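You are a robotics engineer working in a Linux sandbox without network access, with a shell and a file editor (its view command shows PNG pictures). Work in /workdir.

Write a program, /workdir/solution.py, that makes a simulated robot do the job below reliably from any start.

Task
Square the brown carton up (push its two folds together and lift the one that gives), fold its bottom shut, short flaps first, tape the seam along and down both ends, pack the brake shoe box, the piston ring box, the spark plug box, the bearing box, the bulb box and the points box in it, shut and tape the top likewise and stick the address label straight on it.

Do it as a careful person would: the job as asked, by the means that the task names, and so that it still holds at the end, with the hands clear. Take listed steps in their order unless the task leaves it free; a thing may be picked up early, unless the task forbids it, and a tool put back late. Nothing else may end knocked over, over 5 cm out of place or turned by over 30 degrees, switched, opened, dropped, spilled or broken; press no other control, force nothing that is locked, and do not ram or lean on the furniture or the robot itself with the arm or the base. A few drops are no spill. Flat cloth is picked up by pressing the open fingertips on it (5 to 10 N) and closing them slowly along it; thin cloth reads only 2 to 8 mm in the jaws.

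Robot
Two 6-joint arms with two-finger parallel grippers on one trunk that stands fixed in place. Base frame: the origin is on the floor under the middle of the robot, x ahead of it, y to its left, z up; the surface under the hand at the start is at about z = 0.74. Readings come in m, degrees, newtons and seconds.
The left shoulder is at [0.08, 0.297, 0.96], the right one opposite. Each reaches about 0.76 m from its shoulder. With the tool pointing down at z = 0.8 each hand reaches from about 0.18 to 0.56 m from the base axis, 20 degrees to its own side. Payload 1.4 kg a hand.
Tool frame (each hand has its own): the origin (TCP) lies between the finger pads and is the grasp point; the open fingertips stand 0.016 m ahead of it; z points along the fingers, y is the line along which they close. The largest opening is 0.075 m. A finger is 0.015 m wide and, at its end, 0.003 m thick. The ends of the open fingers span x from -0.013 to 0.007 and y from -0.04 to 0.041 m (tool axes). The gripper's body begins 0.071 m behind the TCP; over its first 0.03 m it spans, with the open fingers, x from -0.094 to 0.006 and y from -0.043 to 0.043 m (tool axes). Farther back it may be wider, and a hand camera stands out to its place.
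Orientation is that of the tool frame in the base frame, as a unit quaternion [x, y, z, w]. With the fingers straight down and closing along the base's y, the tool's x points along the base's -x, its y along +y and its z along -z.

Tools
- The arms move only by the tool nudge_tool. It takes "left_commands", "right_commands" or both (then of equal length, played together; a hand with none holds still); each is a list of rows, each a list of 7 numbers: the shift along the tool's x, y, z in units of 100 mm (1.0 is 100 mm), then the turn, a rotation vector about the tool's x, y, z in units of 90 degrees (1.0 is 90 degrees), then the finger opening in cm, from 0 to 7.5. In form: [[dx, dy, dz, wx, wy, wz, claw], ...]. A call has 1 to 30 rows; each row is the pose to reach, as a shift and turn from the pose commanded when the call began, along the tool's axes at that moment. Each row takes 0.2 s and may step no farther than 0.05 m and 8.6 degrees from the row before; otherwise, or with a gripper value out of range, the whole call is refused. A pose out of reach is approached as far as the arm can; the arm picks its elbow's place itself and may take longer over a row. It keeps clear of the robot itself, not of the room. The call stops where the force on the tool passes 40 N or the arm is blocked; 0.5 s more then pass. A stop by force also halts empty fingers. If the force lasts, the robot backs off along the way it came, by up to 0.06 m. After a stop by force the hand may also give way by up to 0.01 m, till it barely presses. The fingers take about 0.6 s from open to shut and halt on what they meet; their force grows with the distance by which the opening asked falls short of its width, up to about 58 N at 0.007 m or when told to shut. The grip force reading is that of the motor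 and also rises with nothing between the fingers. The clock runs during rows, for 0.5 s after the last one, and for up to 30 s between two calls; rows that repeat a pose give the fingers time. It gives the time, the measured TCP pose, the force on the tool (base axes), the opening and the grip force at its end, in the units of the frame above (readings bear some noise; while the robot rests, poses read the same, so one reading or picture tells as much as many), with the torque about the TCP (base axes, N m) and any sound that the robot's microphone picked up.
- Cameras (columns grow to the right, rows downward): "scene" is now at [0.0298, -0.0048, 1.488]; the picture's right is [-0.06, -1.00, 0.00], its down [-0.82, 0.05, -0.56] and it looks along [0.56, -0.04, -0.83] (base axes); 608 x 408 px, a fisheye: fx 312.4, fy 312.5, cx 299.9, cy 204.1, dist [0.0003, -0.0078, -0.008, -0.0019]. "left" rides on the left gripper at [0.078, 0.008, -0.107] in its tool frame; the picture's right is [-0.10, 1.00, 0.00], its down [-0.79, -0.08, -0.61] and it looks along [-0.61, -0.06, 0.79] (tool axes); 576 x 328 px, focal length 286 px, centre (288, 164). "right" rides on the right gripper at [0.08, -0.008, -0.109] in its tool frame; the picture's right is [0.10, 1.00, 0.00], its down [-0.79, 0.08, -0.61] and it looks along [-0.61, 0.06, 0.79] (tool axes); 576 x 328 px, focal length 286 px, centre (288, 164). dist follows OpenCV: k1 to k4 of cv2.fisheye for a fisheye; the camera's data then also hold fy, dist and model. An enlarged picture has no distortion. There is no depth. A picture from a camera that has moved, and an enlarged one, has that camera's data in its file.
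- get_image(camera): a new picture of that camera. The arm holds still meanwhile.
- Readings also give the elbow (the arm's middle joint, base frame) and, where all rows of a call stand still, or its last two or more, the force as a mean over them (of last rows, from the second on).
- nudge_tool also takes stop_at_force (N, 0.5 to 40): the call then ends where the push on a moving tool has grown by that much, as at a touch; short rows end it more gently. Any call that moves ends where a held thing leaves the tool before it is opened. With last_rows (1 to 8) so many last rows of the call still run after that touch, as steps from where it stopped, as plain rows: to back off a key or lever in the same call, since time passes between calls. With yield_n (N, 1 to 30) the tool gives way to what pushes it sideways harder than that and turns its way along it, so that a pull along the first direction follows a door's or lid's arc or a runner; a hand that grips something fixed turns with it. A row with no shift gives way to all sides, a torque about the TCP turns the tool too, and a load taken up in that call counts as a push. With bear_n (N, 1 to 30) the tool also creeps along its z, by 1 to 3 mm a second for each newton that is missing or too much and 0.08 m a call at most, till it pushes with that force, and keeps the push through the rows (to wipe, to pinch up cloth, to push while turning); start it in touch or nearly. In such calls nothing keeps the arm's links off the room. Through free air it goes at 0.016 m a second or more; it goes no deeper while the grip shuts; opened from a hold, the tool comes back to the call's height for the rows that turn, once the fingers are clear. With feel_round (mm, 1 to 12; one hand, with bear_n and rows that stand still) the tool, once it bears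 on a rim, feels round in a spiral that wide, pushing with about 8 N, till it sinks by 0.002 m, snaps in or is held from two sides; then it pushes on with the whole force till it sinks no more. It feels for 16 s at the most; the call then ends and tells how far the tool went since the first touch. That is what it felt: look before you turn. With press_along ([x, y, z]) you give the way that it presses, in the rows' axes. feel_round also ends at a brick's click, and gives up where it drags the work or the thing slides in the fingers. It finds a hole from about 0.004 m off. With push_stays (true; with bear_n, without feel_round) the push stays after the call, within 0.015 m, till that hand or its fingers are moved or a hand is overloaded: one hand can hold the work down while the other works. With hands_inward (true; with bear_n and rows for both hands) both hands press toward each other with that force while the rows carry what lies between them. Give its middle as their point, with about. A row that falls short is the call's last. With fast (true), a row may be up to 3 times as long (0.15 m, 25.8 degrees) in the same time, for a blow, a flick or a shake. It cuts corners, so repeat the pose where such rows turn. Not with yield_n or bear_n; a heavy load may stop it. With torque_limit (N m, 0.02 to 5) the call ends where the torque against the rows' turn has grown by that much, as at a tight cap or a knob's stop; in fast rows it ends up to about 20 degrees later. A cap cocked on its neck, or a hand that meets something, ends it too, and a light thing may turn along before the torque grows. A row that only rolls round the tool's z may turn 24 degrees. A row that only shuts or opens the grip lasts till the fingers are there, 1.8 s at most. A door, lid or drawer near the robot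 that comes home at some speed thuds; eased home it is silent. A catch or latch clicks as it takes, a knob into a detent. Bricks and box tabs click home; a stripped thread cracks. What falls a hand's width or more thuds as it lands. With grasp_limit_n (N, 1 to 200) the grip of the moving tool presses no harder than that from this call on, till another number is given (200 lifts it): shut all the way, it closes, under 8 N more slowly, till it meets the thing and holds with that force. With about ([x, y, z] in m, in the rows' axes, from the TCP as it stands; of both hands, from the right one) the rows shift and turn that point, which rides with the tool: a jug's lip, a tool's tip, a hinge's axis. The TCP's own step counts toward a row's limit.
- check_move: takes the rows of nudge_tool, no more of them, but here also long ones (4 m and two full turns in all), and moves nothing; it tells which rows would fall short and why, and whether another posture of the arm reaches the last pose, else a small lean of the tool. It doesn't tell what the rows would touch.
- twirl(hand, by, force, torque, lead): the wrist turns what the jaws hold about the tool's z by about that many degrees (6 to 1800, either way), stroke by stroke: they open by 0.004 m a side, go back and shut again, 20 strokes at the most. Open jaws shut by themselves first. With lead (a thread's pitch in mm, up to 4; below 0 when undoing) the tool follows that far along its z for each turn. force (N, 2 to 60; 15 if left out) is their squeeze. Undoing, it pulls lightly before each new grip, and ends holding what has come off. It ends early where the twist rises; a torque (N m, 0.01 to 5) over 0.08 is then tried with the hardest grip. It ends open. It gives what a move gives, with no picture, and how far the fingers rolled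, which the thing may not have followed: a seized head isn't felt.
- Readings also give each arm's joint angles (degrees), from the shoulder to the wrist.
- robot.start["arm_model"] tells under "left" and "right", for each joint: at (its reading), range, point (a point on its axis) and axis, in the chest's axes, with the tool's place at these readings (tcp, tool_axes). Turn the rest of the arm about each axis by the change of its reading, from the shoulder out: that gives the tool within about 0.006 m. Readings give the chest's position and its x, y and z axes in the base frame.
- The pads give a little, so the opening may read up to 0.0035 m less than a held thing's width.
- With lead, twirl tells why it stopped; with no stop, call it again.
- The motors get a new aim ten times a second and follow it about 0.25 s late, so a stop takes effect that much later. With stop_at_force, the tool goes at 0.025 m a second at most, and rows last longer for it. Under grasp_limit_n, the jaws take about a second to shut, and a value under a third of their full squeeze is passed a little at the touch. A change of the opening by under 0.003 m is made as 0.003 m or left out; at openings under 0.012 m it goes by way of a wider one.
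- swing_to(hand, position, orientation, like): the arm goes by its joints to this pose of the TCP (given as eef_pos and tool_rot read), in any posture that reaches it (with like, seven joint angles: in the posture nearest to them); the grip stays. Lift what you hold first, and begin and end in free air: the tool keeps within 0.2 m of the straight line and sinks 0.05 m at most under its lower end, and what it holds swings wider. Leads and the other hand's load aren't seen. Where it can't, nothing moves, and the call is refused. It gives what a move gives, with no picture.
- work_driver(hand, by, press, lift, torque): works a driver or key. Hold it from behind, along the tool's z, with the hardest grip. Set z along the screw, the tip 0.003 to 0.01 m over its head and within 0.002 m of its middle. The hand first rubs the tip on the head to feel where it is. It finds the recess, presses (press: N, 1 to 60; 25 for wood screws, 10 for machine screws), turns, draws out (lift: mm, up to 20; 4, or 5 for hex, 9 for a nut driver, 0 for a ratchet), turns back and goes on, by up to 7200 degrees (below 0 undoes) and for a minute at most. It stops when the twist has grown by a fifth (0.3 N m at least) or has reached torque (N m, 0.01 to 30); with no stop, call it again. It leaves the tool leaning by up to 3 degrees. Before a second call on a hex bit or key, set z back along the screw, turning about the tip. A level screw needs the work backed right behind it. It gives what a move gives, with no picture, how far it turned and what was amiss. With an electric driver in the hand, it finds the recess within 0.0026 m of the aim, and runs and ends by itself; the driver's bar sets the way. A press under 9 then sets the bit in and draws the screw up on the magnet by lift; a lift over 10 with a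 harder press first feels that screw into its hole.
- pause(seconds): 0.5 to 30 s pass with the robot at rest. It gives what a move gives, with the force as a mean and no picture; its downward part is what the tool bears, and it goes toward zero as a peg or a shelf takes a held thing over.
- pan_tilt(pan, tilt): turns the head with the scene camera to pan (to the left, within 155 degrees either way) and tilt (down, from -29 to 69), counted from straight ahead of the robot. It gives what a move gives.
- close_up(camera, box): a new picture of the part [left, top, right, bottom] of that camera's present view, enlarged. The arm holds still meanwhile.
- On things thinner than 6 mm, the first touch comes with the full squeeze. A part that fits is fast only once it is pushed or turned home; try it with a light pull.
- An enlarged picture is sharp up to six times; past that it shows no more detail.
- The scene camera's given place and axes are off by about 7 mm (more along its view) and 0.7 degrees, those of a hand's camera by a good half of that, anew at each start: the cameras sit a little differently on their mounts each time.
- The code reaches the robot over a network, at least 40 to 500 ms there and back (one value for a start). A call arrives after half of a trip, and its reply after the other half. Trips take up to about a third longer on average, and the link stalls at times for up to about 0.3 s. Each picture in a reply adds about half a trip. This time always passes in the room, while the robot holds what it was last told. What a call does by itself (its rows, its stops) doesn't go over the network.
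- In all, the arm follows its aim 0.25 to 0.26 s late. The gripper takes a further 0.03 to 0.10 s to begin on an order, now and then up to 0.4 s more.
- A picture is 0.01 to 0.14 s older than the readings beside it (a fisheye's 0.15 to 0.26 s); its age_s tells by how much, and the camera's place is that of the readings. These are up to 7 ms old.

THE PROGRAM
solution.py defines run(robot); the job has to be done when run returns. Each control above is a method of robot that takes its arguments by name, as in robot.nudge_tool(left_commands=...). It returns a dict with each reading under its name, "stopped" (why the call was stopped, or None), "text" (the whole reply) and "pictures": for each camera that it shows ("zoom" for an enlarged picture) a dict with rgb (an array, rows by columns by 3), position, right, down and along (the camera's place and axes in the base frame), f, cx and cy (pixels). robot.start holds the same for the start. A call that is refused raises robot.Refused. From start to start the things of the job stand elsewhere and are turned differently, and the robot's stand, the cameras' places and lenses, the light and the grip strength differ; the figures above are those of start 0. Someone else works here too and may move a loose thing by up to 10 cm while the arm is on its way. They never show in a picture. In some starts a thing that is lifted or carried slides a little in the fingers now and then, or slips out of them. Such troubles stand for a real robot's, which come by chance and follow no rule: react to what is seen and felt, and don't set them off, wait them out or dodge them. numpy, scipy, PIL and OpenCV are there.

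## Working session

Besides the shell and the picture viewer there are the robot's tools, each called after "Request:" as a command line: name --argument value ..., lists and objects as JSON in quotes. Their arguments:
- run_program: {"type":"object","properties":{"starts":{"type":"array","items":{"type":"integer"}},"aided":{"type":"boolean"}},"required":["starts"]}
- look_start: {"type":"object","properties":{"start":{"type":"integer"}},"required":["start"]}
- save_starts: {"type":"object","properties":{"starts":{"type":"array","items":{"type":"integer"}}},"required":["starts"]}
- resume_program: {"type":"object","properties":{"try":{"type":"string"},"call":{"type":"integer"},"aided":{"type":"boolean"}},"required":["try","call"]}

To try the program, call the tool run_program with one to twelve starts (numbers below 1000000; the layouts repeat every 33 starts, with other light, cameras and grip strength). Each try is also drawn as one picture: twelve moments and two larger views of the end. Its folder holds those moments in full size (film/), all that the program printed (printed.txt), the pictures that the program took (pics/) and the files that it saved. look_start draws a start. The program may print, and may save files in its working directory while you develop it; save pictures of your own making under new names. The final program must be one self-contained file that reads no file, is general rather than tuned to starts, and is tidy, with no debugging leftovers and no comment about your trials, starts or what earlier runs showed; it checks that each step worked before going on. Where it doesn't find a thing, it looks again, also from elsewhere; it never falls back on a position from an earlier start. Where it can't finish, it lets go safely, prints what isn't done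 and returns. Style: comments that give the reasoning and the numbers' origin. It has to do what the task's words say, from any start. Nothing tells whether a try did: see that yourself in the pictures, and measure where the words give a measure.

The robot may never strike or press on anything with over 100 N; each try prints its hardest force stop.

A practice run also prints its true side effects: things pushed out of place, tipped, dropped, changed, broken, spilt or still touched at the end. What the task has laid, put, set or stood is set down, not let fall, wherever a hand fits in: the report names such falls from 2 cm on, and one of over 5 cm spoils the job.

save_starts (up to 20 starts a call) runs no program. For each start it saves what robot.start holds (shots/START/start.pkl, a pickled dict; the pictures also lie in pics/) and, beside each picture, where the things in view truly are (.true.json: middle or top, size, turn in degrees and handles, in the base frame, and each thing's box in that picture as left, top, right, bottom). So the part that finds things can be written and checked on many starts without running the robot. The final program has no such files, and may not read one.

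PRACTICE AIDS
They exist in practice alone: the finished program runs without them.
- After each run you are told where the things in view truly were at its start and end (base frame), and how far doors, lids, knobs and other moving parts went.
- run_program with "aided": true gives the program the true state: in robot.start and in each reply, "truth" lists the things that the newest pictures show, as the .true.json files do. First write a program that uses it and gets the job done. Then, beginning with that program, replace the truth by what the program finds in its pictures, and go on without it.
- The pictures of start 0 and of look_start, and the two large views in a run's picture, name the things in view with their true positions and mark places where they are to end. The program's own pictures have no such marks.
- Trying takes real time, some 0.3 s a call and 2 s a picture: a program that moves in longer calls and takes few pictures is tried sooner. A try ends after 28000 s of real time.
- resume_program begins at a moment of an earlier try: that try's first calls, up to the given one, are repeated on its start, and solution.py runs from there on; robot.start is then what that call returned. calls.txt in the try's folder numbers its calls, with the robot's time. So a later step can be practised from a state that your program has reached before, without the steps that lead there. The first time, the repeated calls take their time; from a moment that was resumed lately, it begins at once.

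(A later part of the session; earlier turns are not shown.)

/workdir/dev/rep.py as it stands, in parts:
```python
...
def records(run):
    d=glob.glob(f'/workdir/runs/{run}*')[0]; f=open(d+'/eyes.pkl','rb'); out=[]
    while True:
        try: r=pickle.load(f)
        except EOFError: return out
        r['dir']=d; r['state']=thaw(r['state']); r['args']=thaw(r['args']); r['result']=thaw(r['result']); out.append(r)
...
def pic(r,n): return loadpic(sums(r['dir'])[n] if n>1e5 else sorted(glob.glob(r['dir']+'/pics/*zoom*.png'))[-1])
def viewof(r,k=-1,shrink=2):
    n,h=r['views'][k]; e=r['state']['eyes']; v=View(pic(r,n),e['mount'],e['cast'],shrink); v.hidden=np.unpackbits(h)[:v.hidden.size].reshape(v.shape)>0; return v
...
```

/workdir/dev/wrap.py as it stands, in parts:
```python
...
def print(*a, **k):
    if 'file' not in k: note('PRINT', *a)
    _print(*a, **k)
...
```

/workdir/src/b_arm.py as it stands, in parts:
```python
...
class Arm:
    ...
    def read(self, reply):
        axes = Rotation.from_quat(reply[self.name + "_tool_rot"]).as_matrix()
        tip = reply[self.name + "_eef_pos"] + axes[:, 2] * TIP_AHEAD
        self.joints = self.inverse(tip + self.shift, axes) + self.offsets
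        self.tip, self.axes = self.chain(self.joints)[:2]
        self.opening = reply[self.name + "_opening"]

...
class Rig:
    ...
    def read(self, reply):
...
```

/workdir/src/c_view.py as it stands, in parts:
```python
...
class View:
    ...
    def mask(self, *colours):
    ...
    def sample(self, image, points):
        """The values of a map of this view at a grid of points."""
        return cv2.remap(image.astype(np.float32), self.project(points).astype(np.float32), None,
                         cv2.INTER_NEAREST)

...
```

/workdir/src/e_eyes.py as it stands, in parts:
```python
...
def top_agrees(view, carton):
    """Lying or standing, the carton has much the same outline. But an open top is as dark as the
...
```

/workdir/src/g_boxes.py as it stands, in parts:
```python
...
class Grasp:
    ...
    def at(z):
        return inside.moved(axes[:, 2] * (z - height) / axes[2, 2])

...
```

```bash
cd /workdir; ls src dev; cat src/i_tape.py
```

```text
dev:
base.py
boxes.py
crop.py
dry.py
e1.py
e2.py
e3.py
e4.py
e5.py
e6.py
e7.py
e_.py
ed.py
f1.py
f2.py
g1.py
g2.py
g3.py
g4.py
g5.py
g6.py
g7.py
geo.py
gun0.py
h1.py
h2.py
h3.py
k1.py
k2.py
k3.py
k4.py
k5.py
k6.py
kin.py
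l
last.py
last_.py
lay.py
lg.sh
lib0.py
lib1.py
look.py
m
mk.py
mk.sh
mont.py
ov.py
plan.py
q.py
redo.py
rep.py
s_.py
stands.json
t1.py
t10.py
t11.py
t12.py
t13.py
t14.py
t15.py
t16.py
t17.py
t18.py
t19.py
t2.py
t20.py
t21.py
t22.py
t23.py
t24.py
t25.py
t26.py
t27.py
t28.py
t29.py
t3.py
t4.py
t5.py
t6.py
t7.py
t8.py
t9.py
tips.py
tp.py
tr
tu
v1.py
vis.py
wrap.py
x1.py
x2.py
x3.py
x_t.py
x_t2.py
xt.py

src:
a_base.py
b_arm.py
c_view.py
d_things.py
e_eyes.py
f_bench.py
g_boxes.py
h_carton.py
i_tape.py
j_label.py
k_run.py
# ------------------------------------------------------------------------------------------- tape

GUN_TILTS, TAPING_TILT = np.arange(0, 41, 5), 15  # of the fingers on the handle


def gun_grasps(gun, reverse, tilts):
    """Fingertip points and tool axes on the handle, from above.

    The gun lies pointing away from the robot, and can only be taken with the hand's body towards
    the roller. To tape, the wrist needs the reverse grasp; so the gun is parked crosswise, where
    both are in reach, and taken anew. With the body over the roll, the hand has to keep back.
    """
    axes = rot(Y, -np.asarray(tilts, float)) @ DOWN @ rot(Z, 180 * reverse)
    along = [-0.046 if reverse else np.interp(tilt, (0, 25), (-0.066, -0.048)) for tilt in tilts]
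    return gun.origin + grid(along, [-0.016], [-0.021]).T @ gun.axes.T, gun.axes @ axes


def gun_ease(bench, gun, reverse, things):
    tilts = [TAPING_TILT] if reverse else GUN_TILTS
    return bench.ease_from_above(bench.right, *gun_grasps(gun, reverse, tilts), things, 0.06)


def parking_room(bench, gun, things):
    """How far a lying gun keeps from the things, the turning carton and the table's edge."""
    spheres = gun.points()
    return min(min(thing.gap(spheres).min() for thing in things),
               (norm(spheres[:, :2] - bench.spot[:2]) - spheres[:, 3]).min() - 0.14,
               gun.centre[0] - bench.eyes.edge - 0.04)


def parking_place(bench):
    """A place for the gun, out of the carton's way, where both grasps are in reach."""
    things = bench.things(bench.items[GUN], bench.carton)
    here, options = gun_ease(bench, bench.items[GUN], False, things), []
    for x, y, yaw in grid(np.arange(bench.eyes.edge + 0.02, bench.eyes.edge + 0.22, 0.015),
                          np.arange(-0.4, -0.12, 0.015), range(-110, -39, 5)).T:
        gun = Gun(vec(x, y, Gun.HEIGHT), rot(Z, yaw))
        if (room := parking_room(bench, gun, things)) > 0:
            ease = min(np.minimum(here, gun_ease(bench, gun, False, things)).max(),
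                       gun_ease(bench, gun, True, things)[0])
            options.append((min(ease, 1.3) + min(room / 0.03, 1.3) + min(ease, room / 0.02, 1), gun))
    if not options:
        raise Trouble("there is no room to park the tape gun")
    return max(options, key=lambda option: option[0])[1]


def take_gun(bench, reverse, tilt):
    arm, gun = bench.right, bench.items[GUN]
    (tip,), (axes,) = gun_grasps(gun, reverse, [tilt])
    bench.descend(arm, GUN, Goal(tip, axes, 0.06))
    gripped = (gun.at(Gun.GRIP) - arm.tip) @ axes * (1, 0, 1)  # the jaws centre the handle
    held = Gun(gripped - axes.T @ gun.axes @ Gun.GRIP, axes.T @ gun.axes)
    bench.lift(arm, Load(GUN, held, gun, Gun.HANDLE, Gun.WEIGHT, held.at(Gun.ROLLER)), FULL_GRIP)


def move_gun(bench, place):
    """Carry the gun to a place, with the hand's body over the roll."""
    gun = bench.items[GUN]
    ease = np.minimum(*(gun_ease(bench, at, False, bench.things(gun)) for at in (gun, place)))
    take_gun(bench, False, GUN_TILTS[np.argmax(np.minimum(ease, 1) - 0.005 * abs(GUN_TILTS - 20))])
    bench.gun_home = bench.gun_home or gun
    bench.put_down(bench.right, place)
    bench.rest()
    if shifted(place, bench.see(GUN), 0.025, 12, 360):
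        raise Trouble("the tape gun is not where it was put")


class Seam:
    """Taping one seam, from its far end (on the right) to its near one. Places are those of the
    roller's axle: along the seam from its middle, and above the hinges.

    The tape takes only under more than 3 N, and parts where it is not pressed on for 4 cm. Along
    the seam the arm gives by 17 mm a newton, so a roller that was pressed round a corner would
    shoot ahead. It is therefore pressed on up to each corner, lifted round it and pressed on again.
    """

    RADIUS = Gun.ROLLER_RADIUS

    def __init__(self, bench):
        self.rig, self.arm, self.carton = bench.rig, bench.right, bench.carton
        self.along = self.above = None  # as last read
        self.start = self.top = None  # as read with the roller on the far wall, and on the top
        self.laid = None  # where the tape was last heard to take on the top
        self.on_wall, self.on_top = 5.5, 8  # N; downwards, more is lost to friction in the joints
        self.whole = True

    def goal(self, along, above, lean=0):
        """The gun stands on its roller, with the handle leaning forwards."""
        axes = self.carton.axes @ rot(X, -lean) @ np.column_stack([-Z, -Y, -X])
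        return self.arm.holding(Gun(self.carton.at(0, along, above) - axes @ Gun.ROLLER, axes))

    def roll(self, along, above, lean=0, forward=0, down=0, step=0.006, hold=0):
        arm, (across, ahead, _) = self.arm, self.carton.axes.T
        free = [across] + [ahead] * (not forward) + [Z] * (not down)
        arm.trim = sum(direction * (direction @ arm.trim) for direction in free)
        goal = replace(self.goal(along, above, lean), push=forward * ahead - down * Z)
        self.rig.move({arm: goal}, step=step, turn=3, hold=hold)
        _, self.along, self.above = (arm.contact() - self.carton.at(0, 0, 0)) @ self.carton.axes
        if not down or self.above > above - 0.01:  # or else it has dropped over the edge
            arm.correct(free, gain=0.5)

    def hover(self, along, above, lean=0):
        for _ in range(4):
            self.roll(along, above, lean, step=0.012, hold=1)
            if max(abs(self.along - along), abs(self.above - above)) < 0.004:
                break

    def listen(self, may_snap=False):
        """Tape that sticks is heard to rip off the roll, and to snap if it parts."""
        heard, self.rig.heard = self.rig.heard, []
        self.whole &= "rip" in heard and (may_snap or "snap" not in heard)

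    def feel(self):
        """The roller's place is in doubt by up to 2 cm. So it runs up the far wall, too lightly
        for the tape to take, until the wall gives out."""
        self.roll(-LONG - 0.045, -0.03, step=0.015, hold=1)
        self.start = -LONG - self.RADIUS
        for _ in range(2):
            self.roll(self.start, -0.028, forward=1.6, step=0.0025, hold=2)
            self.start = self.along
        for above in np.arange(-0.018, 0.045, 0.004):
            self.roll(self.start, above, forward=1.6)
            if (over := min(self.along - self.start, self.RADIUS)) > 0.004:
                corner = self.above - np.sqrt(over * (2 * self.RADIUS - over))
                self.top = corner + 0.003 + self.RADIUS  # the long flaps lie on the wall's edge
                return
        raise Trouble("the roller does not find the carton's edge")

    def press_harder(self):
        self.on_wall, self.on_top = min(self.on_wall + 1.5, 8.5), min(self.on_top + 2, 14)

    def up_far_wall(self):
        """Each end is 0.045 long: just short of the end that comes up from the other seam. The
        tape is heard every 2 cm; where it falls silent, the roller goes back and presses harder."""
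        level = self.top - self.RADIUS
        for _ in range(3):
            self.roll(self.start - 0.01, self.above)
            self.hover(self.start - 0.008, level - 0.042)
            self.roll(self.start, level - 0.042, forward=self.on_wall, hold=2)
            self.rig.heard = []
            for depth in (0.034, 0.026, 0.019, 0.013, 0.011):
                if self.above < level - 0.015:
                    self.roll(self.start, level - depth, forward=self.on_wall)
            if "rip" in self.rig.heard:
                break
            self.press_harder()
        self.listen(may_snap=True)

    def along_top(self, along, lean):
        for _ in range(3):
            count = self.rig.heard.count("rip")
            self.roll(along, self.top, lean, down=self.on_top)
            if self.above > self.top - 0.004:
                self.top = self.above
            if self.rig.heard.count("rip") > count:
                self.laid = self.along
            if self.along < self.laid + 0.027:
                return
            self.press_harder()
            self.roll(self.laid, self.top, lean, down=self.on_top)

    def to_middle(self):
        self.roll(self.start - 0.003, self.above)
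        self.hover(self.start - 0.003, self.top + 0.01)
        self.hover(self.start + 0.022, self.top + 0.008)
        self.roll(self.start + 0.023, self.top, down=self.on_top, hold=1)
        self.laid, self.top = self.along, self.above
        for along in np.linspace(self.start + 0.04, 0, 5):
            self.along_top(along, np.interp(along, (-0.1, 0), (0, 5)))
        self.listen()

    def over_near_edge(self):
        """The handle leans ever farther forwards, so that the roller can reach down the near wall;
        at 54 degrees the side plate would lift it off the top. For the edge it feels its way."""
        last = self.start + 2 * LONG - 0.015
        for along in np.linspace(0.015, last, 5):
            self.along_top(along, 5 + 38 * along / last)
        for along in np.arange(last + 0.005, last + 0.07, 0.005):
            if self.above > self.top - 0.01:
                self.roll(along, self.top, 43, down=self.on_top - 2.5)
        self.listen()

    def down_near_wall(self):
        level = self.top - self.RADIUS
        self.hover(self.along + 0.003, level - 0.014, 46)
        self.roll(self.along, level - 0.014, 48, forward=-self.on_wall, hold=1)
        end = self.along
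        self.roll(end, level - 0.03, 54, forward=-self.on_wall, step=0.004)
        self.listen()
        for depth in (0.039, 0.044, 0.046):
            if self.above > level - 0.042:
                self.roll(end, level - depth, 54, forward=-self.on_wall, step=0.004)
        for away in np.arange(0.004, 0.13, 0.02):  # drawn away by 0.1, the tape is cut
            self.roll(end + away, level - 0.048 + 0.3 * away, 54 - 300 * away)
        self.whole &= "snap" in self.rig.heard


def lay_tape(bench):
    """Run the tape up the far end wall, along the seam and down the near one, and cut it."""
    rig, left, right = bench.rig, bench.left, bench.right
    carton = bench.see_carton()
    seam = Seam(bench)

    def straddle(along, above, jaws, force=0):
        return Goal(carton.at(0, along, 0.003 + above), carton.axes @ tilted(-90, 42, 0), jaws,
                    -force * Z)

    def steady(out, above, force=0):
        return Goal(carton.at(0.052 + out, 0.03, 0.003 + above), tilted(-85, 49, -118), 0, -force * Z)

    bench.go({right: seam.goal(-LONG - 0.05, 0.035)})
    bench.check_hold(right)
    gripped = right.load
    held = bench.eyes.seek("the tape gun", bench.eyes.held_gun, right, gripped.thing)
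    right.load = replace(gripped, thing=held, contact=held.at(Gun.ROLLER))
    # The open left hand straddles the seam and presses both long flaps shut.
    bench.approach({left: straddle(0.06, 0.08, WIDE)})
    rig.move({left: [straddle(0.06, 0.05, WIDE), straddle(0.06, 0, WIDE, 10)]}, step=0.008, hold=2)
    rig.move({left: straddle(0.06, 0, 0.035, 14)}, hold=5)
    bench.carton = replace(carton, flaps=np.full(4, 90.0))
    seam.feel()
    seam.up_far_wall()
    seam.to_middle()
    # The tape now holds the flaps; the left hand moves aside and holds the carton instead.
    rig.move({left: [straddle(0.06, 0, 0.035), straddle(0.11, 0.04, 0.035)]}, step=0.012)
    rig.move({left: straddle(0.11, 0.04, 0).moved(0.08 * carton.axes[:, 0])})
    bench.go({left: steady(0.02, 0.04)})
    rig.move({left: [steady(0, 0), steady(0, 0, 17)]}, step=0.008)
    seam.over_near_edge()
    seam.down_near_wall()
    rig.move({left: [steady(0, 0.005), steady(0.06, 0.05)]}, step=0.012)
    seam.roll(LONG + 0.1, 0.06, 10, step=0.02)
    right.load = gripped
    bench.rest(left)
    if not seam.whole:
        raise Trouble("the tape has not been laid in one piece")


def tape(bench):
    # So placed, the seam's far end is in reach, and at its near end the hand passes the trunk.
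    slide(bench, replace(bench.carton, centre=bench.spot,
                         yaw=np.interp(bench.spot[0], (0.41, 0.45), (63, 59))))
    gun = bench.see(GUN)
    if not bench.gun_home or gun_ease(bench, gun, True, bench.things(gun))[0] < 0.3:
        move_gun(bench, parking_place(bench))
    take_gun(bench, True, TAPING_TILT)
    lay_tape(bench)
    bench.put_down(bench.right, bench.right.load.source)
    bench.rest()
    if bench.see_carton().flaps[::2].min() < 70:
        raise Trouble("the tape does not hold the flaps")
    bench.carton = replace(bench.carton, flaps=np.full(4, 90.0), taped=True)


def return_gun(bench):
    if shifted(bench.gun_home, bench.see(GUN), 0.025, 12, 360):
        move_gun(bench, bench.gun_home)
```

```bash
cd /workdir; cat src/f_bench.py; grep -n "def top_agrees" -A40 src/e_eyes.py
```

```text
# ------------------------------------------------------------------------------------------ bench

# High and to the sides, where the arms hide nothing on the table.
REST = {"left": vec(-15, 0, 80, 45, 90, 0), "right": vec(0, 0, 80, 45, 90, 0)}
# Whatever lies about on the table unnoticed stays below this layer.
CLUTTER = Block(vec(0.6, 0, TABLE), np.eye(3), vec(0.42, 1, 0.035))


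class Bench:
    """The robot at the table, and what it knows of the things on it."""

    def __init__(self, robot):
        self.rig = Rig(robot)
        self.left, self.right = self.arms = self.rig.arms
        self.eyes = Eyes(self.rig)
        self.fixtures = [wall_at(-0.385)]  # until the wall is seen: just beyond the right shoulder
        self.items = {}  # the gun and the boxes by name, while they lie on the table
        self.carton = self.label = self.feeder = None
        self.spot = self.gun_home = None

    def loose(self, *without):
        return [thing for thing in (self.carton, self.feeder, *self.items.values())
                if thing and not any(thing is other for other in without)]

    def things(self, *without):
        return self.fixtures + [block for thing in self.loose(*without) for block in thing.blocks()]

    def boxes(self):
        return [name for name in BOXES if name in self.items]

    def go(self, goals):
        self.rig.travel(goals, self.things() + [CLUTTER])

    def rest(self, *arms):
        self.go({arm: Goal(*arm.chain(REST[arm.name])[:2]) for arm in arms or self.arms})

    def ease(self, arm, tips, axes, things, opening):
        """How easy poses are to take: 1 with 8 degrees left in each joint and 6 mm of room."""
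        q = arm.inverse(tips, axes)
        ease = slack(q) / 8
        if (ok := ease > 0).any():
            ease[ok] = np.minimum(ease[ok], self.rig.clearance(arm, q[ok], things, opening) / 0.006)
        return ease

    def ease_from_above(self, arm, tips, axes, things, opening):
        return np.minimum(*(self.ease(arm, tips + up * Z, axes, things, opening) for up in (0, 0.06)))

    def glance_at_carton(self, *guesses):
        others = [part for thing in self.items.values() for part in thing.parts()]
        return self.eyes.carton(guesses or [self.carton], others)

    def see_carton(self, *guesses):
        self.carton = self.eyes.seek("the carton", self.glance_at_carton, *guesses)
        return self.carton

    def glance(self, name):
        """The gun or a box near where it was, or None."""
        thing = self.items.get(name)
        if name == GUN:
            return self.eyes.gun(thing.origin)
        return thing and self.eyes.box(name, thing, self.loose(thing))

    def see(self, name):
        def find():
            others = self.loose(self.items.get(name))
            return self.glance(name) or name != GUN and self.eyes.boxes([name], others).get(name)

        self.items[name] = self.eyes.seek("the " + name, find)
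        return self.items[name]

    def approach(self, goals):
        """Bring the hands next to the carton, and make sure that it is still there."""
        before = self.carton
        self.go(goals)
        self.rig.settle(*goals)
        seen = self.glance_at_carton()
        if not seen or shifted(before, seen):  # or else the hands hide it
            self.rest(*goals)
            if shifted(before, self.see_carton()):
                raise Trouble("the carton has moved")
            self.carton = before
            self.go(goals)
            self.rig.settle(*goals)

    def descend(self, arm, name, goal):
        """Bring a hand down to the gun or a box, having made sure that it is still there."""
        rig, before = self.rig, self.items[name]
        period = 360 if name == GUN else 90
        self.go({arm: goal.moved(0.07 * Z)})
        seen = self.glance(name)
        if not seen or shifted(before, seen, 0.009, 10, period):  # or else the hand hides it
            self.rest(arm)
            if shifted(before, self.see(name), 0.004, 5, period):
                raise Trouble(f"the {name} has moved")
            self.go({arm: goal.moved(0.07 * Z)})
        # If the hand does not get down, a finger stands on the thing; so it tries to either side.
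        for aside in (0, 0.007, -0.007, 0.013, -0.013):
            there = goal.moved(aside * goal.axes[:, 1])
            rig.move({arm: there.moved(0.04 * Z)}, step=0.015)
            rig.settle(arm)
            for _ in range(3):
                rig.move({arm: there}, step=0.008, hold=1)
                if arm.correct() < 0.002:
                    break
            if arm.tip[2] < there.tip[2] + 0.006:
                return
            arm.trim = np.zeros(3)
            rig.move({arm: there.moved(0.04 * Z)}, step=0.015)
        raise Trouble(f"the hand does not get down to the {name}")

    def lift(self, arm, load, force):
        """Shut the jaws on a thing and lift it."""
        jaws = arm.aim.jaws
        self.rig.grip([arm], force)
        arm.load = load
        if not arm.holds():
            self.let_go(arm, jaws)
            raise Trouble(f"the {load.name} is not in the hand")
        del self.items[load.name]
        self.rig.move({arm: arm.aim.moved(0.075 * Z)}, step=0.012)
        self.check_hold(arm)

    def lost(self, arm):
        """Whether the gun or box has left the hand. The search for it starts where it lay."""
        if arm.load and arm.load.source and not arm.holds():
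            self.items[arm.load.name], arm.load = arm.load.source, None
            return True
        return False

    def check_hold(self, arm):
        name = arm.load.name
        if self.lost(arm):
            raise Trouble(f"the {name} has slipped out of the hand")

    def let_go(self, arm, opening):
        self.rig.release([arm], opening)
        arm.load = None

    def put_down(self, arm, place):
        rig, load, goal = self.rig, arm.load, arm.holding(place)
        self.go({arm: goal.moved(0.07 * Z)})
        self.check_hold(arm)
        rig.move({arm: goal.moved(0.025 * Z)}, step=0.015)
        rig.settle(arm)
        rig.move({arm: goal.moved(0.002 * Z)}, step=0.006, hold=1)
        arm.load = replace(load, weight=0)  # the hand sinks until the table bears the thing
        rig.move({arm: goal.moved(-0.002 * Z)}, hold=1)
        self.let_go(arm, min(WIDE, load.width + 0.026))
        self.items[load.name] = place
        rig.move({arm: arm.aim.moved(0.08 * Z)})

    def back_off(self):
        """Stop pushing, draw the hands away, put back what they hold, and go to rest."""
        rig = self.rig
        for arm in self.arms:
            arm.trim = np.zeros(3)
        with suppress(Trouble):
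            rig.move({arm: Goal(arm.tip, arm.axes) for arm in self.arms}, hold=2)
        for arm in self.arms:
            self.lost(arm)
            if not arm.load and arm.opening > arm.aim.jaws + 0.002:  # it has hold of the carton
                self.let_go(arm, arm.opening + 0.025)
        for arm, _ in product(self.arms, range(6)):
            if rig.clearance(arm, arm.joints, self.things()) < 0.015:
                with suppress(Trouble):
                    rig.move({arm: arm.aim.moved(0.02 * (Z - arm.axes[:, 2]))}, step=0.01)
        for arm in self.arms:
            if not arm.load:
                with suppress(Trouble):  # it may get through once the other one is out of its way
                    self.rest(arm)
        for arm in self.arms:
            if arm.load and arm.load.source:
                self.put_down(arm, arm.load.source)
        self.rest()
        if rig.adrift:
            for arm in self.arms:
                rig.anchor(arm)
        rig.adrift = False

    def attempt(self, action, *args, tries=4):
        """Do action(bench, *args); after trouble, back off and begin it anew."""
        troubled = False
        for left in reversed(range(tries)):
            try:
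                if troubled:
                    self.back_off()
                return action(self, *args)
            except (Trouble, self.rig.robot.Refused) as trouble:
                if not left:
                    raise Trouble(trouble) from trouble
                print(f"{trouble}; trying again")
                troubled = True


def survey(bench):
    """Find everything. Where to look first follows from the table's near edge and its right end."""
    eyes = bench.eyes
    eyes.seek("the carton", eyes.balance)
    eyes.seek("the instruction card", eyes.room)
    corner = vec(eyes.edge, eyes.wall, 0)
    bench.see_carton(bench.carton or Tube(corner + vec(0.15, 0.58, 0), 0, 0))
    bench.label = eyes.seek("the label", eyes.label, corner + vec(0.33, 0.1, 0), LABEL_HEIGHT, 0.5)
    bench.feeder = feeder_of(bench.label)
    bench.items = eyes.boxes(BOXES, [bench.carton])
    bench.items[GUN] = eyes.seek("the tape gun", eyes.gun, corner + vec(0.22, 0.22, Gun.HEIGHT))
    for name in BOXES.keys() - bench.items.keys():
        bench.see(name)
    bench.fixtures = [wall_at(eyes.wall), eyes.card, *eyes.clutter(bench.loose())]
    # Both arms work best at x = 0.41 straight ahead; the carton has to stay on the table as it
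    # is turned there, and clear of the gun.
    bench.spot = vec(max(0.41, eyes.edge + 0.105), max(0.03, beside_gun(bench) + 0.16), 0)


def beside_gun(bench):
    return max(block.corners()[:, 1].max() for block in bench.items[GUN].blocks())


def touch_table(bench, arm, axes):
    """Set the shut fingertips on a free part of the table; False if there is none in reach."""
    tips = grid(np.arange(max(bench.eyes.edge + 0.03, 0.3), 0.66, 0.02),
                np.arange(-0.42, 0.43, 0.02), [TABLE + 0.04]).T
    # Judged 4 cm higher, things and all, so that the table itself does not count. Until now the
    # hand's place is in doubt by 1.5 cm.
    things = [Block(thing.centre + 0.04 * Z, thing.axes, thing.half + 0.008) for thing in bench.things()]
    ease = np.minimum(bench.ease(arm, tips, axes, things, 0) / 4,
                      slack(arm.inverse(tips - 0.06 * Z, axes)) / 15)
    best = np.argmax(np.minimum(ease, 1) - 0.5 * norm(tips[:, :2] - (0.42, 0.1 * arm.side)))
    if ease[best] < 0.7:
        return False
    bench.go({arm: Goal(tips[best] + 0.02 * Z, axes, 0)})
    # The last 26 mm are left to a push, of 5 to 10 N. Aimed straight down instead, fingertips that
    # stick to the table would wedge with up to 40 N.
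    low = Goal(tips[best] - 0.032 * Z, axes, 0)
    give = arm.command(low).tip[2] - arm.command(replace(low, push=-Z)).tip[2]
    bench.rig.move({arm: low.moved(0.012 * Z)}, step=0.012)
    bench.rig.move({arm: [replace(low, push=-force * Z) for force in
                          np.linspace(0, 0.026 / max(give, 0.0025), 6)]}, step=0.005, hold=2)
    return True


def hold_out(bench, arm, near):
    """Hold the shut fingers nearly upright near a place, in plain sight against the bare table or
    the carton; False if that can't be done."""
    camera = bench.eyes.head["position"]
    x, y, tilt, roll = grid(*[np.arange(-0.09, 0.1, 0.03)] * 2, (0, 12, 24), range(-90, 91, 20))
    tips = near + np.c_[x, y, 0 * x]
    axes = tilted(-110 * arm.side, tilt, roll - 110 * arm.side)
    behind = np.c_[lerp(camera, tips, (camera[2] - TABLE) / (camera[2] - near[2])), 0 * x + 0.05]
    bare = np.min([thing.gap(behind) for thing in bench.things(bench.carton)], 0) > 0
    good = (bare & (behind[:, 0] > bench.eyes.edge + 0.05)
            & (bench.eyes.exposure(arm, arm.inverse(tips, axes)) > 0.04)
            & (bench.ease(arm, tips, axes, bench.things(), 0) > 2.5))
    if good.any():
        best = np.argmax(good - np.hypot(x, y) - 0.003 * tilt - 0.0002 * abs(roll))
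        bench.go({arm: Goal(tips[best], axes[best], 0)})
    return good.any()


def calibrate(bench):
    """Bring the head camera and both arms into agreement with each other and with the table.

    Each hand shows its fingertips to the camera in several postures, and touches the table in
    some. Least squares then gives the camera's mounting error and each arm's joint offsets.
    """
    rig, eyes = bench.rig, bench.eyes
    sights, touches = [], []

    def show(arm):
        if seen := eyes.fingertip(arm):
            sights.append((arm, arm.joints, *seen))

    for arm in bench.arms:
        side = arm.side
        for towards, tilt, roll in ((-20, 10, 0), (-90, 48, -60), (-10, 36, 0)):
            if touch_table(bench, arm, tilted(towards * side, tilt, roll * side)):
                touches.append((arm, arm.joints))
                show(arm)
                rig.move({arm: arm.aim.moved(0.08 * Z)})
        for aside in (0.3, 0.06):
            if hold_out(bench, arm, vec(0.39, aside * side, 0.86)):
                show(arm)
        for along, height, tilt, roll in ((0.1, 0.84, 50, -130), (-0.04, 0.86, 55, -40),
                                          (0.06, 0.98, 55, -100)):
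            # On the line from the camera to the carton, the fingers stand out against it.
            behind = bench.carton.at(-0.03, along * side - 0.075, TABLE)
            tip = lerp(behind, eyes.head["position"],
                       (height - TABLE) / (eyes.head["position"][2] - TABLE))
            bench.go({arm: Goal(tip, tilted(-80 * side, tilt, roll * side), 0)})
            show(arm)
        bench.rest(arm)

    def misfit(x):
        """In standard deviations: 1 mm for a measurement, and for the unknowns what the robot's
        description leads one to expect. Only the first wrist joint is off by whole degrees."""
        eyes.mount = x[:6] * vec(0.005, 0.005, 0.007, 0.45, 0.45, 0.45)
        for arm, p in zip(bench.arms, x[6:].reshape(2, 8)):
            arm.calibrate(np.r_[p[:5] * vec(0.4, 0.4, 0.4, 3, 1), 0], p[5:] * 0.002)
        errors = []
        for arm, q, view, pixel in sights:
            view.remount(eyes.mount)
            tip = arm.chain(q)[0]
            errors += list((view.project(tip) - pixel) / view.scale(tip))
        for arm, q in touches:
            tip, axes, _, _ = arm.chain(q)
            errors.append(tip[2] + (FINGERS @ axes[2]).min() - TABLE)
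        return np.r_[np.array(errors) / 0.001, x]

    if min(sum(sight[0] is arm for sight in sights) for arm in bench.arms) < 3:
        raise Trouble("the fingertips were not seen often enough")
    misfit(least_squares(misfit, np.zeros(22), loss="soft_l1", f_scale=2).x)


def get_ready(bench):
    bench.rest()
    survey(bench)
    calibrate(bench)
    survey(bench)


16:def top_agrees(view, carton):
17-    """Lying or standing, the carton has much the same outline. But an open top is as dark as the
18-    table, card is brighter by 0.4 or more in the logarithm, and a taped seam is orange."""
19-    corners = np.vstack(carton.parts())
20-    strip = grid(np.linspace(-0.02, 0.02, 8), np.linspace(-0.07, 0.07, 16), [0]).T @ carton.axes.T
21-    points = corners.mean(0) * FLAT + corners[:, 2].max() * Z + strip[None]
22-    shut = np.median(view.sample(view.light, points)) > view.table_light() + 0.25
23-    if shut and view.sample(view.mask("orange", "yellow"), points).mean() < 0.2:
24-        return isinstance(carton, Tube)
25-    return isinstance(carton, Carton) and carton.taped == shut
26-
27-
28-class Eyes:
29-    """Finds things with the head camera."""
30-
31-    def __init__(self, rig):
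32-        self.rig = rig
33-        self.mount, self.cast = np.zeros(6), np.zeros(2)
34-        self.pan = self.head = self.edge = self.wall = self.card = None
35-
36-    def turn(self, pan):
37-        if pan != self.pan:
38-            self.rig.read(self.rig.robot.pan_tilt(pan=pan, tilt=HEAD_TILT))
39-            self.pan = pan
40-            self.head = self.rig.robot.get_image(camera="scene")["pictures"]["scene"]
41-
42-    def seek(self, what, find, *args):
43-        """What find(*args) finds, if need be with the head turned to either side."""
44-        for pan in (0, 20, -20):
45-            self.turn(pan)
46-            if found := find(*args):
47-                self.turn(0)
48-                return found
49-        self.turn(0)
50-        raise Trouble(f"{what} is not to be seen")
51-
52-    def view(self, point, size, shrink=2):
53-        """An enlarged picture of that size around a point, knowing what the arms hide in it."""
54-        head = self.head
55-        ray = point - head["position"]
56-        aside = vec(ray @ head["right"], ray @ head["down"])
```

```bash
cd /workdir; sed -n 52,260p src/e_eyes.py; cat dev/rep.py
```

```text
    def view(self, point, size, shrink=2):
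        """An enlarged picture of that size around a point, knowing what the arms hide in it."""
        head = self.head
        ray = point - head["position"]
        aside = vec(ray @ head["right"], ray @ head["down"])
        angle = np.arctan2(norm(aside), ray @ head["along"])  # a fisheye's radius grows with it
        radius = min(size / 2 * head["f"] / norm(ray), 200)
        limits = head["rgb"].shape[1::-1]
        pixel = np.clip(vec(head["cx"], head["cy"]) + head["f"] * angle * unit(aside),
                        radius, vec(*limits) - radius)
        box = np.r_[pixel - radius, pixel + radius].astype(int).tolist()
        reply = self.rig.read(self.rig.robot.close_up(camera="scene", box=box))
        view = View(reply["pictures"]["zoom"], self.mount, self.cast, shrink)
        for arm in self.rig.arms:
            body = view.cover(arm.spheres(arm.joints, arm.opening), 0.025)
            view.hidden |= body & ~view.mask("card", "wood", *BRIGHT_COLOURS)
        return view

    def balance(self):
        """Find the camera's colour cast: at first as that which gives most pixels the colours of
        the table and the carton, and then more exactly from the carton alone."""
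        view = self.view(vec(0.45, 0, TABLE), 0.8)
        table = view.chroma[view.draw(lying((0.46, 0.08), 0, vec(0.16, 0.4, 0)).parts()) > 0][::10]
        casts = grid(*[np.arange(-0.15, 0.155, 0.01)] * 2).T
        wood, card = ((cdist(casts + colour, table) < 0.04).sum(1)
                      for colour in (WOOD_COLOUR, CARD_COLOUR))
        cast = casts[np.argmax(wood * card)]
        for _ in range(4):
            self.cast = self.cast + cast
            view.chroma -= cast
            patches = view.patches(view.mask("card") & (view.light > view.table_light()), 0.002)
            if not patches:
                return False
            columns, rows = max(patches, key=len).T
            cast = np.median(view.chroma[rows, columns], 0) - CARD_COLOUR
        return True

    def room(self):
        """Find the table's near edge, its right end (a wall) and the standing instruction card."""
        view = self.view(vec(0.45, -0.15, TABLE), 1.0, shrink=1)
        xs, ys = np.arange(0.12, 0.9, 0.002), np.arange(-0.7, 0.4, 0.004)
        points = grid(xs, ys, [TABLE]).T.reshape(len(xs), len(ys), 3)
        light, wood, grey = (view.sample(image, points) for image in
                             (view.light, view.mask("wood"), view.mask("grey")))
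        # The floor is wooden too, but the table's edge shows as a step in brightness all along.
        counted = (wood[4:] > 0) & (abs(ys) < 0.4)
        step = np.ma.median(np.ma.array(light[4:] - light[:-4], mask=~counted), 1).filled(0)
        step[(xs[4:] > 0.42) | (counted.sum(1) < 50)] = 0
        self.edge = edge = xs[np.flatnonzero(step > 0.6 * step.max()).max()]
        front = (xs > edge + 0.01) & (xs < edge + 0.09)
        self.wall = ys[np.flatnonzero(wood[front].mean(0) > 0.6).min()]
        # The card is the only grey thing on the table that is over 0.2 wide.
        grey[xs < edge + 0.3] = grey[xs > edge + 0.58] = grey[:, ys < self.wall + 0.2] = 0
        wide = cv2.morphologyEx(grey, cv2.MORPH_CLOSE, np.ones((5, 9)))
        wide = cv2.morphologyEx(wide, cv2.MORPH_OPEN, np.ones((3, 51)), borderValue=0)
        rows, columns = np.nonzero(wide)
        if not len(rows):
            return False
        foot = columns[rows < rows.min() + 12]
        ends = ys[foot.min()], ys[foot.max()]
        self.card = lying((xs[rows.min()] + 0.1, np.mean(ends)), 0, vec(0.1, np.ptp(ends) / 2, 0.17))
        return True

    def exposure(self, arm, q):
        """How far the line of sight to the fingertips passes from the rest of the arm."""
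        tip, body = arm.chain(q)[0][..., None, :], arm.spheres(q, 0)[..., FINGER_SPHERES:, :]
        sight = unit(self.head["position"] - tip)
        return (norm(np.cross(body[..., :3] - tip, sight)) - body[..., 3]).min(-1)

    def fingertip(self, arm):
        """The shut fingertips against the table or the carton: a view and their pixel, or None."""
        if self.exposure(arm, arm.joints) < 0.03:  # the body's corner would be taken for them
            return None
        view = self.view(arm.tip, 0.13, shrink=1)
        grey = np.clip((0.2 - view.chroma.sum(-1)) / 0.1, -1, 1)  # wood has 0.35, the fingers 0
        wedge = FINGERS @ arm.axes.T

        def tip(p):
            return arm.tip + view.axes[:, :2] @ p

        def around(p):
            return grey * view.cover(np.r_[tip(p), 0][None], 0.022)

        # Uncalibrated, camera and arm together may be 3 cm off, so a coarse search comes first.
        shift = max(grid(*[np.linspace(-0.03, 0.03, 13)] * 2).T,
                    key=lambda p: (around(p) * (view.draw([tip(p) + wedge]) - 0.5)).sum())
        for _ in range(2):
            weights = around(shift)
            shift, score = view.fit(weights, lambda p: [tip(p) + wedge], shift, (0.002, 0.002))
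        seen = weights.clip(0).sum()
        return (view, view.project(tip(shift))) if score > 0.9 * seen > 0 else None

    def carton(self, guesses, others=()):
        """The carton, as whichever of the guesses explains the picture best once fitted to it."""
        tumbled = type(guesses[0]) is not type(guesses[-1])
        for size in (0.56, 0.9):
            view = self.view(guesses[0].blocks()[0].centre + 0.02 * Z, size)
            view.hidden |= (view.draw(others) > 0) | view.mask(*BRIGHT_COLOURS)  # tape, boxes
            if guesses[0].taped:  # it may bear the label
                view.hidden |= view.mask("grey") & (view.draw(guesses[0].parts()) > 0)
            likeness = view.likeness_to_card()
            card = (likeness > 0) & ~view.hidden
            # What the card encloses is its dark inside, the boxes in it or the label.
            view.hidden |= (view.glare | binary_fill_holes(binary_closing(card, iterations=2))) & ~card
            weights = np.where(view.hidden, 0, likeness)
            patches = view.patches(card, 0.0035)
            if not patches:
                continue

            def fitted(guess, rank):
                prior = np.r_[0, 0, 0, 2e-4, [3e-4] * 4][:len(guess.scales)]
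                p, score = view.fit(weights, lambda p: guess.having(p).parts(), guess.numbers(),
                                    guess.scales, prior)
                shape = view.draw(guess.having(p).parts())
                area = sum(weights[rows, columns].sum() for columns, rows in map(np.transpose, patches)
                           if len(rows) > 0.2 * shape.sum() or shape[rows, columns].mean() > 0.3)
                quality = score / max(area, (weights * shape).clip(0).sum(), 1)
                quality -= 0.1 * (tumbled and not top_agrees(view, guess.having(p)))
                return quality - 0.008 * rank, guess.having(p)  # a near tie goes to the likelier

            found = [fitted(guess, rank) for rank, guess in enumerate(guesses)]
            # If it has moved, or may have been turned over, start also from where the colour is.
            if max(f[0] for f in found) < 0.95 or tumbled:
                for (rank, guess), turn in product(enumerate(guesses), (0, -30, 30)):
                    pixels = np.argwhere(view.draw(guess.parts()))[:, ::-1].mean(0)
                    now, before = view.locate(vec(np.vstack(patches).mean(0), pixels), TABLE + 0.08)
                    found.append(fitted(replace(guess, centre=guess.centre + now - before,
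                                                yaw=guess.yaw + turn), rank))
            quality, best = max(found, key=lambda f: f[0])
            if quality > 0.9:
                return best
        return None

    def short_flaps_down(self, carton):
        """For the left flap and the right. The outline doesn't tell, as the camera sees them nearly
        edge on. Shut, they are brighter than the gap between them, by 0.5 or more in the logarithm."""
        view = self.view(carton.at(0, 0, 0), 0.4)
        square = grid(np.linspace(0, 0.06, 8), np.linspace(-0.015, 0.015, 8), [0]).T @ carton.axes.T
        points = vec(*(carton.at(0, along, -CARD) + square for along in (0, 0.07, -0.07)))
        light = np.median(view.sample(view.light, points), 1)
        return (light[1:] > light[0] + 0.2) & (view.sample(view.mask("card"), points[1:]).mean(1) > 0.6)

    def fit_box(self, view, name, guess, in_sight=0.15):
        """A box fitted near a guess, and how well it stands out from the table around it; that
        counts only if such a share of it is in sight."""
        colour = BOXES[name][0]
        foreign = view.mask("wood", "card", *(c for c in BRIGHT_COLOURS if c != colour))
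        if colour in ("orange", "yellow"):  # glare on their tops gives them the carton's colour
            foreign &= ~(view.mask("card") & (view.light > view.table_light() + 0.1))
        foreign = cv2.morphologyEx(foreign.astype(np.uint8), cv2.MORPH_OPEN,
                                   view.brush(guess.centre, 0.004))  # print is not table
        weights = (1.0 - 2 * foreign) * ~view.hidden
        p, _ = view.fit(weights, lambda p: [lying(p, p[2], guess.half).corners()],
                        np.r_[guess.centre[:2], yaw_of(guess)], (0.006, 0.006, 10), prior=1e-4)
        box = lying(p, p[2], guess.half)
        outline = view.draw([box.corners()]) > 0
        around = view.draw([replace(box, half=box.half + 0.006).corners()]) > 0
        inside, around = outline & ~view.hidden, around & ~outline & ~view.hidden
        if (inside.sum() <= in_sight * outline.sum() or not around.any()
                or view.mask(colour)[inside].mean() < 0.12):
            return 0, box
        return weights[inside].mean() - weights[around].clip(0).mean(), box

    def box_in(self, view, name):
        """The best of the patches that have a box's colour, fitted."""
        colour, size = BOXES[name]
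        found = [(0, None)]
        for patch in view.patches(view.mask(colour) & ~view.hidden, 0.0003, most=0.012):
            points = view.locate(patch, TABLE + 0.7 * size[2])
            middle = points.mean(0)
            if (-0.01 < middle[0] - self.edge < 0.55 and middle[1] < self.wall + STATION
                    and self.card.gap(np.r_[middle, 0]) > 0):
                guesses = [lying(middle, long_way(points) + turn, size / 2) for turn in (0, 45, 90)]
                found += [self.fit_box(view, name, guess, in_sight=0.55) for guess in guesses]
        return max(found, key=lambda f: f[0])

    def beside(self, others, point, size):
        """A view in which the carton and the white parts of other things count as hidden."""
        view = self.view(point, size)
        for thing in (self.card, *others):
            colour = "card" if isinstance(thing, (Tube, Carton)) else "grey"
            view.hidden |= view.mask(colour) & (cv2.dilate(view.draw(thing.parts()), None) > 0)
        return view

    def box(self, name, guess, others):
        """A box on the table near where it was, or None."""
        quality, box = self.fit_box(self.beside(others, guess.centre, 0.22), name, guess)
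        if quality < 0.75:
            quality, box = self.box_in(self.beside(others, guess.centre, 0.42), name)
            if quality > 0.6:
                quality, box = self.fit_box(self.beside(others, box.centre, 0.22), name, box)
        return box if quality > 0.6 else None

    def boxes(self, names, others):
        """Those of the named boxes that lie anywhere on the table."""
        views = [self.beside(others, vec(0.5, y, TABLE), 0.6) for y in (0.38, 0.05)]
        found = {}
        for name in names:
            quality, box = max((self.box_in(view, name) for view in views), key=lambda f: f[0])
            if quality > 0.55 and (box := self.box(name, box, others)):
                found[name] = box
        return found

    def gun(self, near):
        """The gun lying on the table. Its roll is the widest patch of red and orange."""
        view = self.view(near, 0.56)
        colour = view.mask("red", "orange")
        depth = cv2.distanceTransform(cv2.dilate(colour.astype(np.uint8), np.ones((3, 3))),
                                      cv2.DIST_L2, 3)
"""replay of recorded vision calls"""
exec(open('/workdir/dev/base.py').read())
def thaw(o):
    if isinstance(o, tuple) and o[0] == '@': return globals()[o[1]](**thaw(o[2]))
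    if isinstance(o, dict): return {k: thaw(v) for k, v in o.items()}
    if isinstance(o, list): return [thaw(v) for v in o]
    return o
def records(run):
    d=glob.glob(f'/workdir/runs/{run}*')[0]; f=open(d+'/eyes.pkl','rb'); out=[]
    while True:
        try: r=pickle.load(f)
        except EOFError: return out
        r['dir']=d; r['state']=thaw(r['state']); r['args']=thaw(r['args']); r['result']=thaw(r['result']); out.append(r)
@lru_cache
def sums(d): return {int(cv2.imread(f).sum()):f for f in glob.glob(d+'/pics/*zoom*.png')}
def pic(r,n): return loadpic(sums(r['dir'])[n] if n>1e5 else sorted(glob.glob(r['dir']+'/pics/*zoom*.png'))[-1])
def viewof(r,k=-1,shrink=2):
    n,h=r['views'][k]; e=r['state']['eyes']; v=View(pic(r,n),e['mount'],e['cast'],shrink); v.hidden=np.unpackbits(h)[:v.hidden.size].reshape(v.shape)>0; return v
def bench_of(r):
    class Rb:
        class Refused(Exception): pass
        start=dict(text='',**{h+k:v for h,y in(('left',.25),('right',-.25)) for k,v in (('_eef_pos',vec(.3,y,.95)),('_tool_rot',[0,1,0,0]),('_opening',.075))})
    b=Bench(Rb); st=r['state']
    for k,o in dict(bench=b,eyes=b.eyes,left=b.left,right=b.right).items(): vars(o).update(st[k])
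    return b
```

```bash
cd /workdir/dev; cat > s_.py <<'E'
exec(open('rep.py').read())
import os
for run in sorted(glob.glob('/workdir/runs/121_*')):
    name=os.path.basename(run)
    rs=records(name)
    prev=None
    for i,r in enumerate(rs):
        if r['name']=='held_gun':
            # next carton record with no load
            for r2 in rs[i+1:]:
                if r2['name']=='carton' and r2['state']['right'].get('load') is None and r2['result'] is not None:
                    c=r2['result']; v=viewof(r2)
                    xs=np.linspace(-0.04,0.04,17); ys=np.linspace(-0.1,0.1,11)
                    pts=np.array([[c.at(x,y,0.003) for x in xs] for y in ys])
                    m=v.sample(v.mask('orange','yellow'),pts)
                    print(name[4:],r2['n'],np.round(c.flaps).astype(int),(m.mean(1)*17*5).round().astype(int), round(float((m*xs).sum()/max(m.sum(),1)),3), top_agrees(v,replace(c,taped=True,flaps=np.full(4,90.))))
                    break
E
timeout 550 python s_.py
```

```text
start41 405 [84 90 90 90] [50 50 50 45 50 45 50 50 45 45 45] -0.001 True
start41 741 [90 90 90 90] [50 50 45 45 45 45 45 45 45 45 45] -0.0 True
start42 373 [90 90 90 90] [45 50 45 45 45 45 45 45 45 40 40] -0.0 True
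start42 749 [90 90 90 90] [50 45 50 45 45 45 45 45 45 45 45] -0.0 True
start44 429 [90 90 90 90] [50 45 45 45 45 45 45 40 45 45 45] -0.0 True
start44 855 [90 90 90 90] [45 45 45 45 45 45 45 45 45 45 45] -0.0 True
start46 385 [55 82 85 90] [45 45 45 45 45 45 45 40 30 40 40] -0.001 True
start46 488 [56 90 85 90] [45 45 45 45 45 45 45 45 35 40 35] -0.001 True
start46 586 [66 90 90 90] [45 45 45 45 45 45 45 45 45 35 35] -0.001 True
start47 399 [89 90 90 90] [45 45 45 45 45 45 45 45 45 45 45] -0.0 True
start47 781 [90 90 90 90] [45 45 45 45 45 45 45 45 45 45 45] -0.0 True
start48 454 [90 90 90 60] [45 50 45 45 45 45 45 45 45 45 45] -0.0 True
start48 809 [90 81 90 90] [50 45 45 50 50 45 45 45 45 45 45] 0.001 True
start49 393 [90 90 90 90] [50 45 45 45 45 45 45 45 45 45 45] -0.0 True
start49 782 [90 90 88 90] [50 45 45 45 45 45 45 45 45 45 45] 0.0 True
start51 374 [81 90 90 90] [45 45 45 45 45 40 30 10  0  0  0] -0.002 True
start51 466 [82 90 90 90] [45 45 45 45 45 45 35 15  5  0  0] -0.002 True
start51 824 [86 90 90 90] [45 45 45 45 45 45 35 20 10 10  5] -0.002 True
start52 382 [89 90 90 71] [50 50 50 50 45 45 45 40 15 20 15] -0.0 True
start52 729 [90 90 90 90] [50 45 45 45 45 45 45 45 45 45 45] 0.0 True
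start53 378 [65 90 89 90] [45 45 45 45 45 40 30 20 15 10 15] -0.003 True
start53 478 [74 90 90 90] [45 45 45 45 45 40 35 25 15 10 10] -0.003 True
start53 816 [90 90 90 90] [45 45 45 45 45 40 25 15 15 15 25] -0.003 True
```

```bash
cd /workdir/dev; cat > s_.py <<'E'
exec(open('rep.py').read())
ims=[]
for name,ns in (('121_start51',(374,466,824)),('121_start53',(378,)),('121_start46',(385,)),('121_start52',(382,))):
    rs=records(name)
    for n in ns:
        r=[r for r in rs if r['n']==n and r['name']=='carton'][0]
        v=viewof(r,shrink=1) if False else None
        p=pic(r,r['views'][-1][0]); im=p['rgb']; h,w=im.shape[:2]
        ims.append(cv2.resize(im[h//6:5*h//6,w//6:5*w//6],(400,400)))
cv2.imwrite('/workdir/v/m.png',np.vstack([np.hstack(ims[:3]),np.hstack(ims[3:])])[:,:,::-1])
E
timeout 550 python s_.py; grep -a "=====\|PRINT" /workdir/runs/121_start51*/log.txt | cut -c1-150 | sed -n 6,12p
```

```text
226  410.3 ===== 5 folding the long bottom flaps real 378
267  495.2 ===== 6 taping the bottom real 449
361  670.9 PRINT the tape has not been laid in one piece; trying again
373  696.0 ===== 6 taping the bottom real 721
466  852.8 ===== 7 laying the carton down real 929
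500  926.8 ===== 8 standing it upright real 999
515  956.6 ===== 9 packing the boxes real 1031
```

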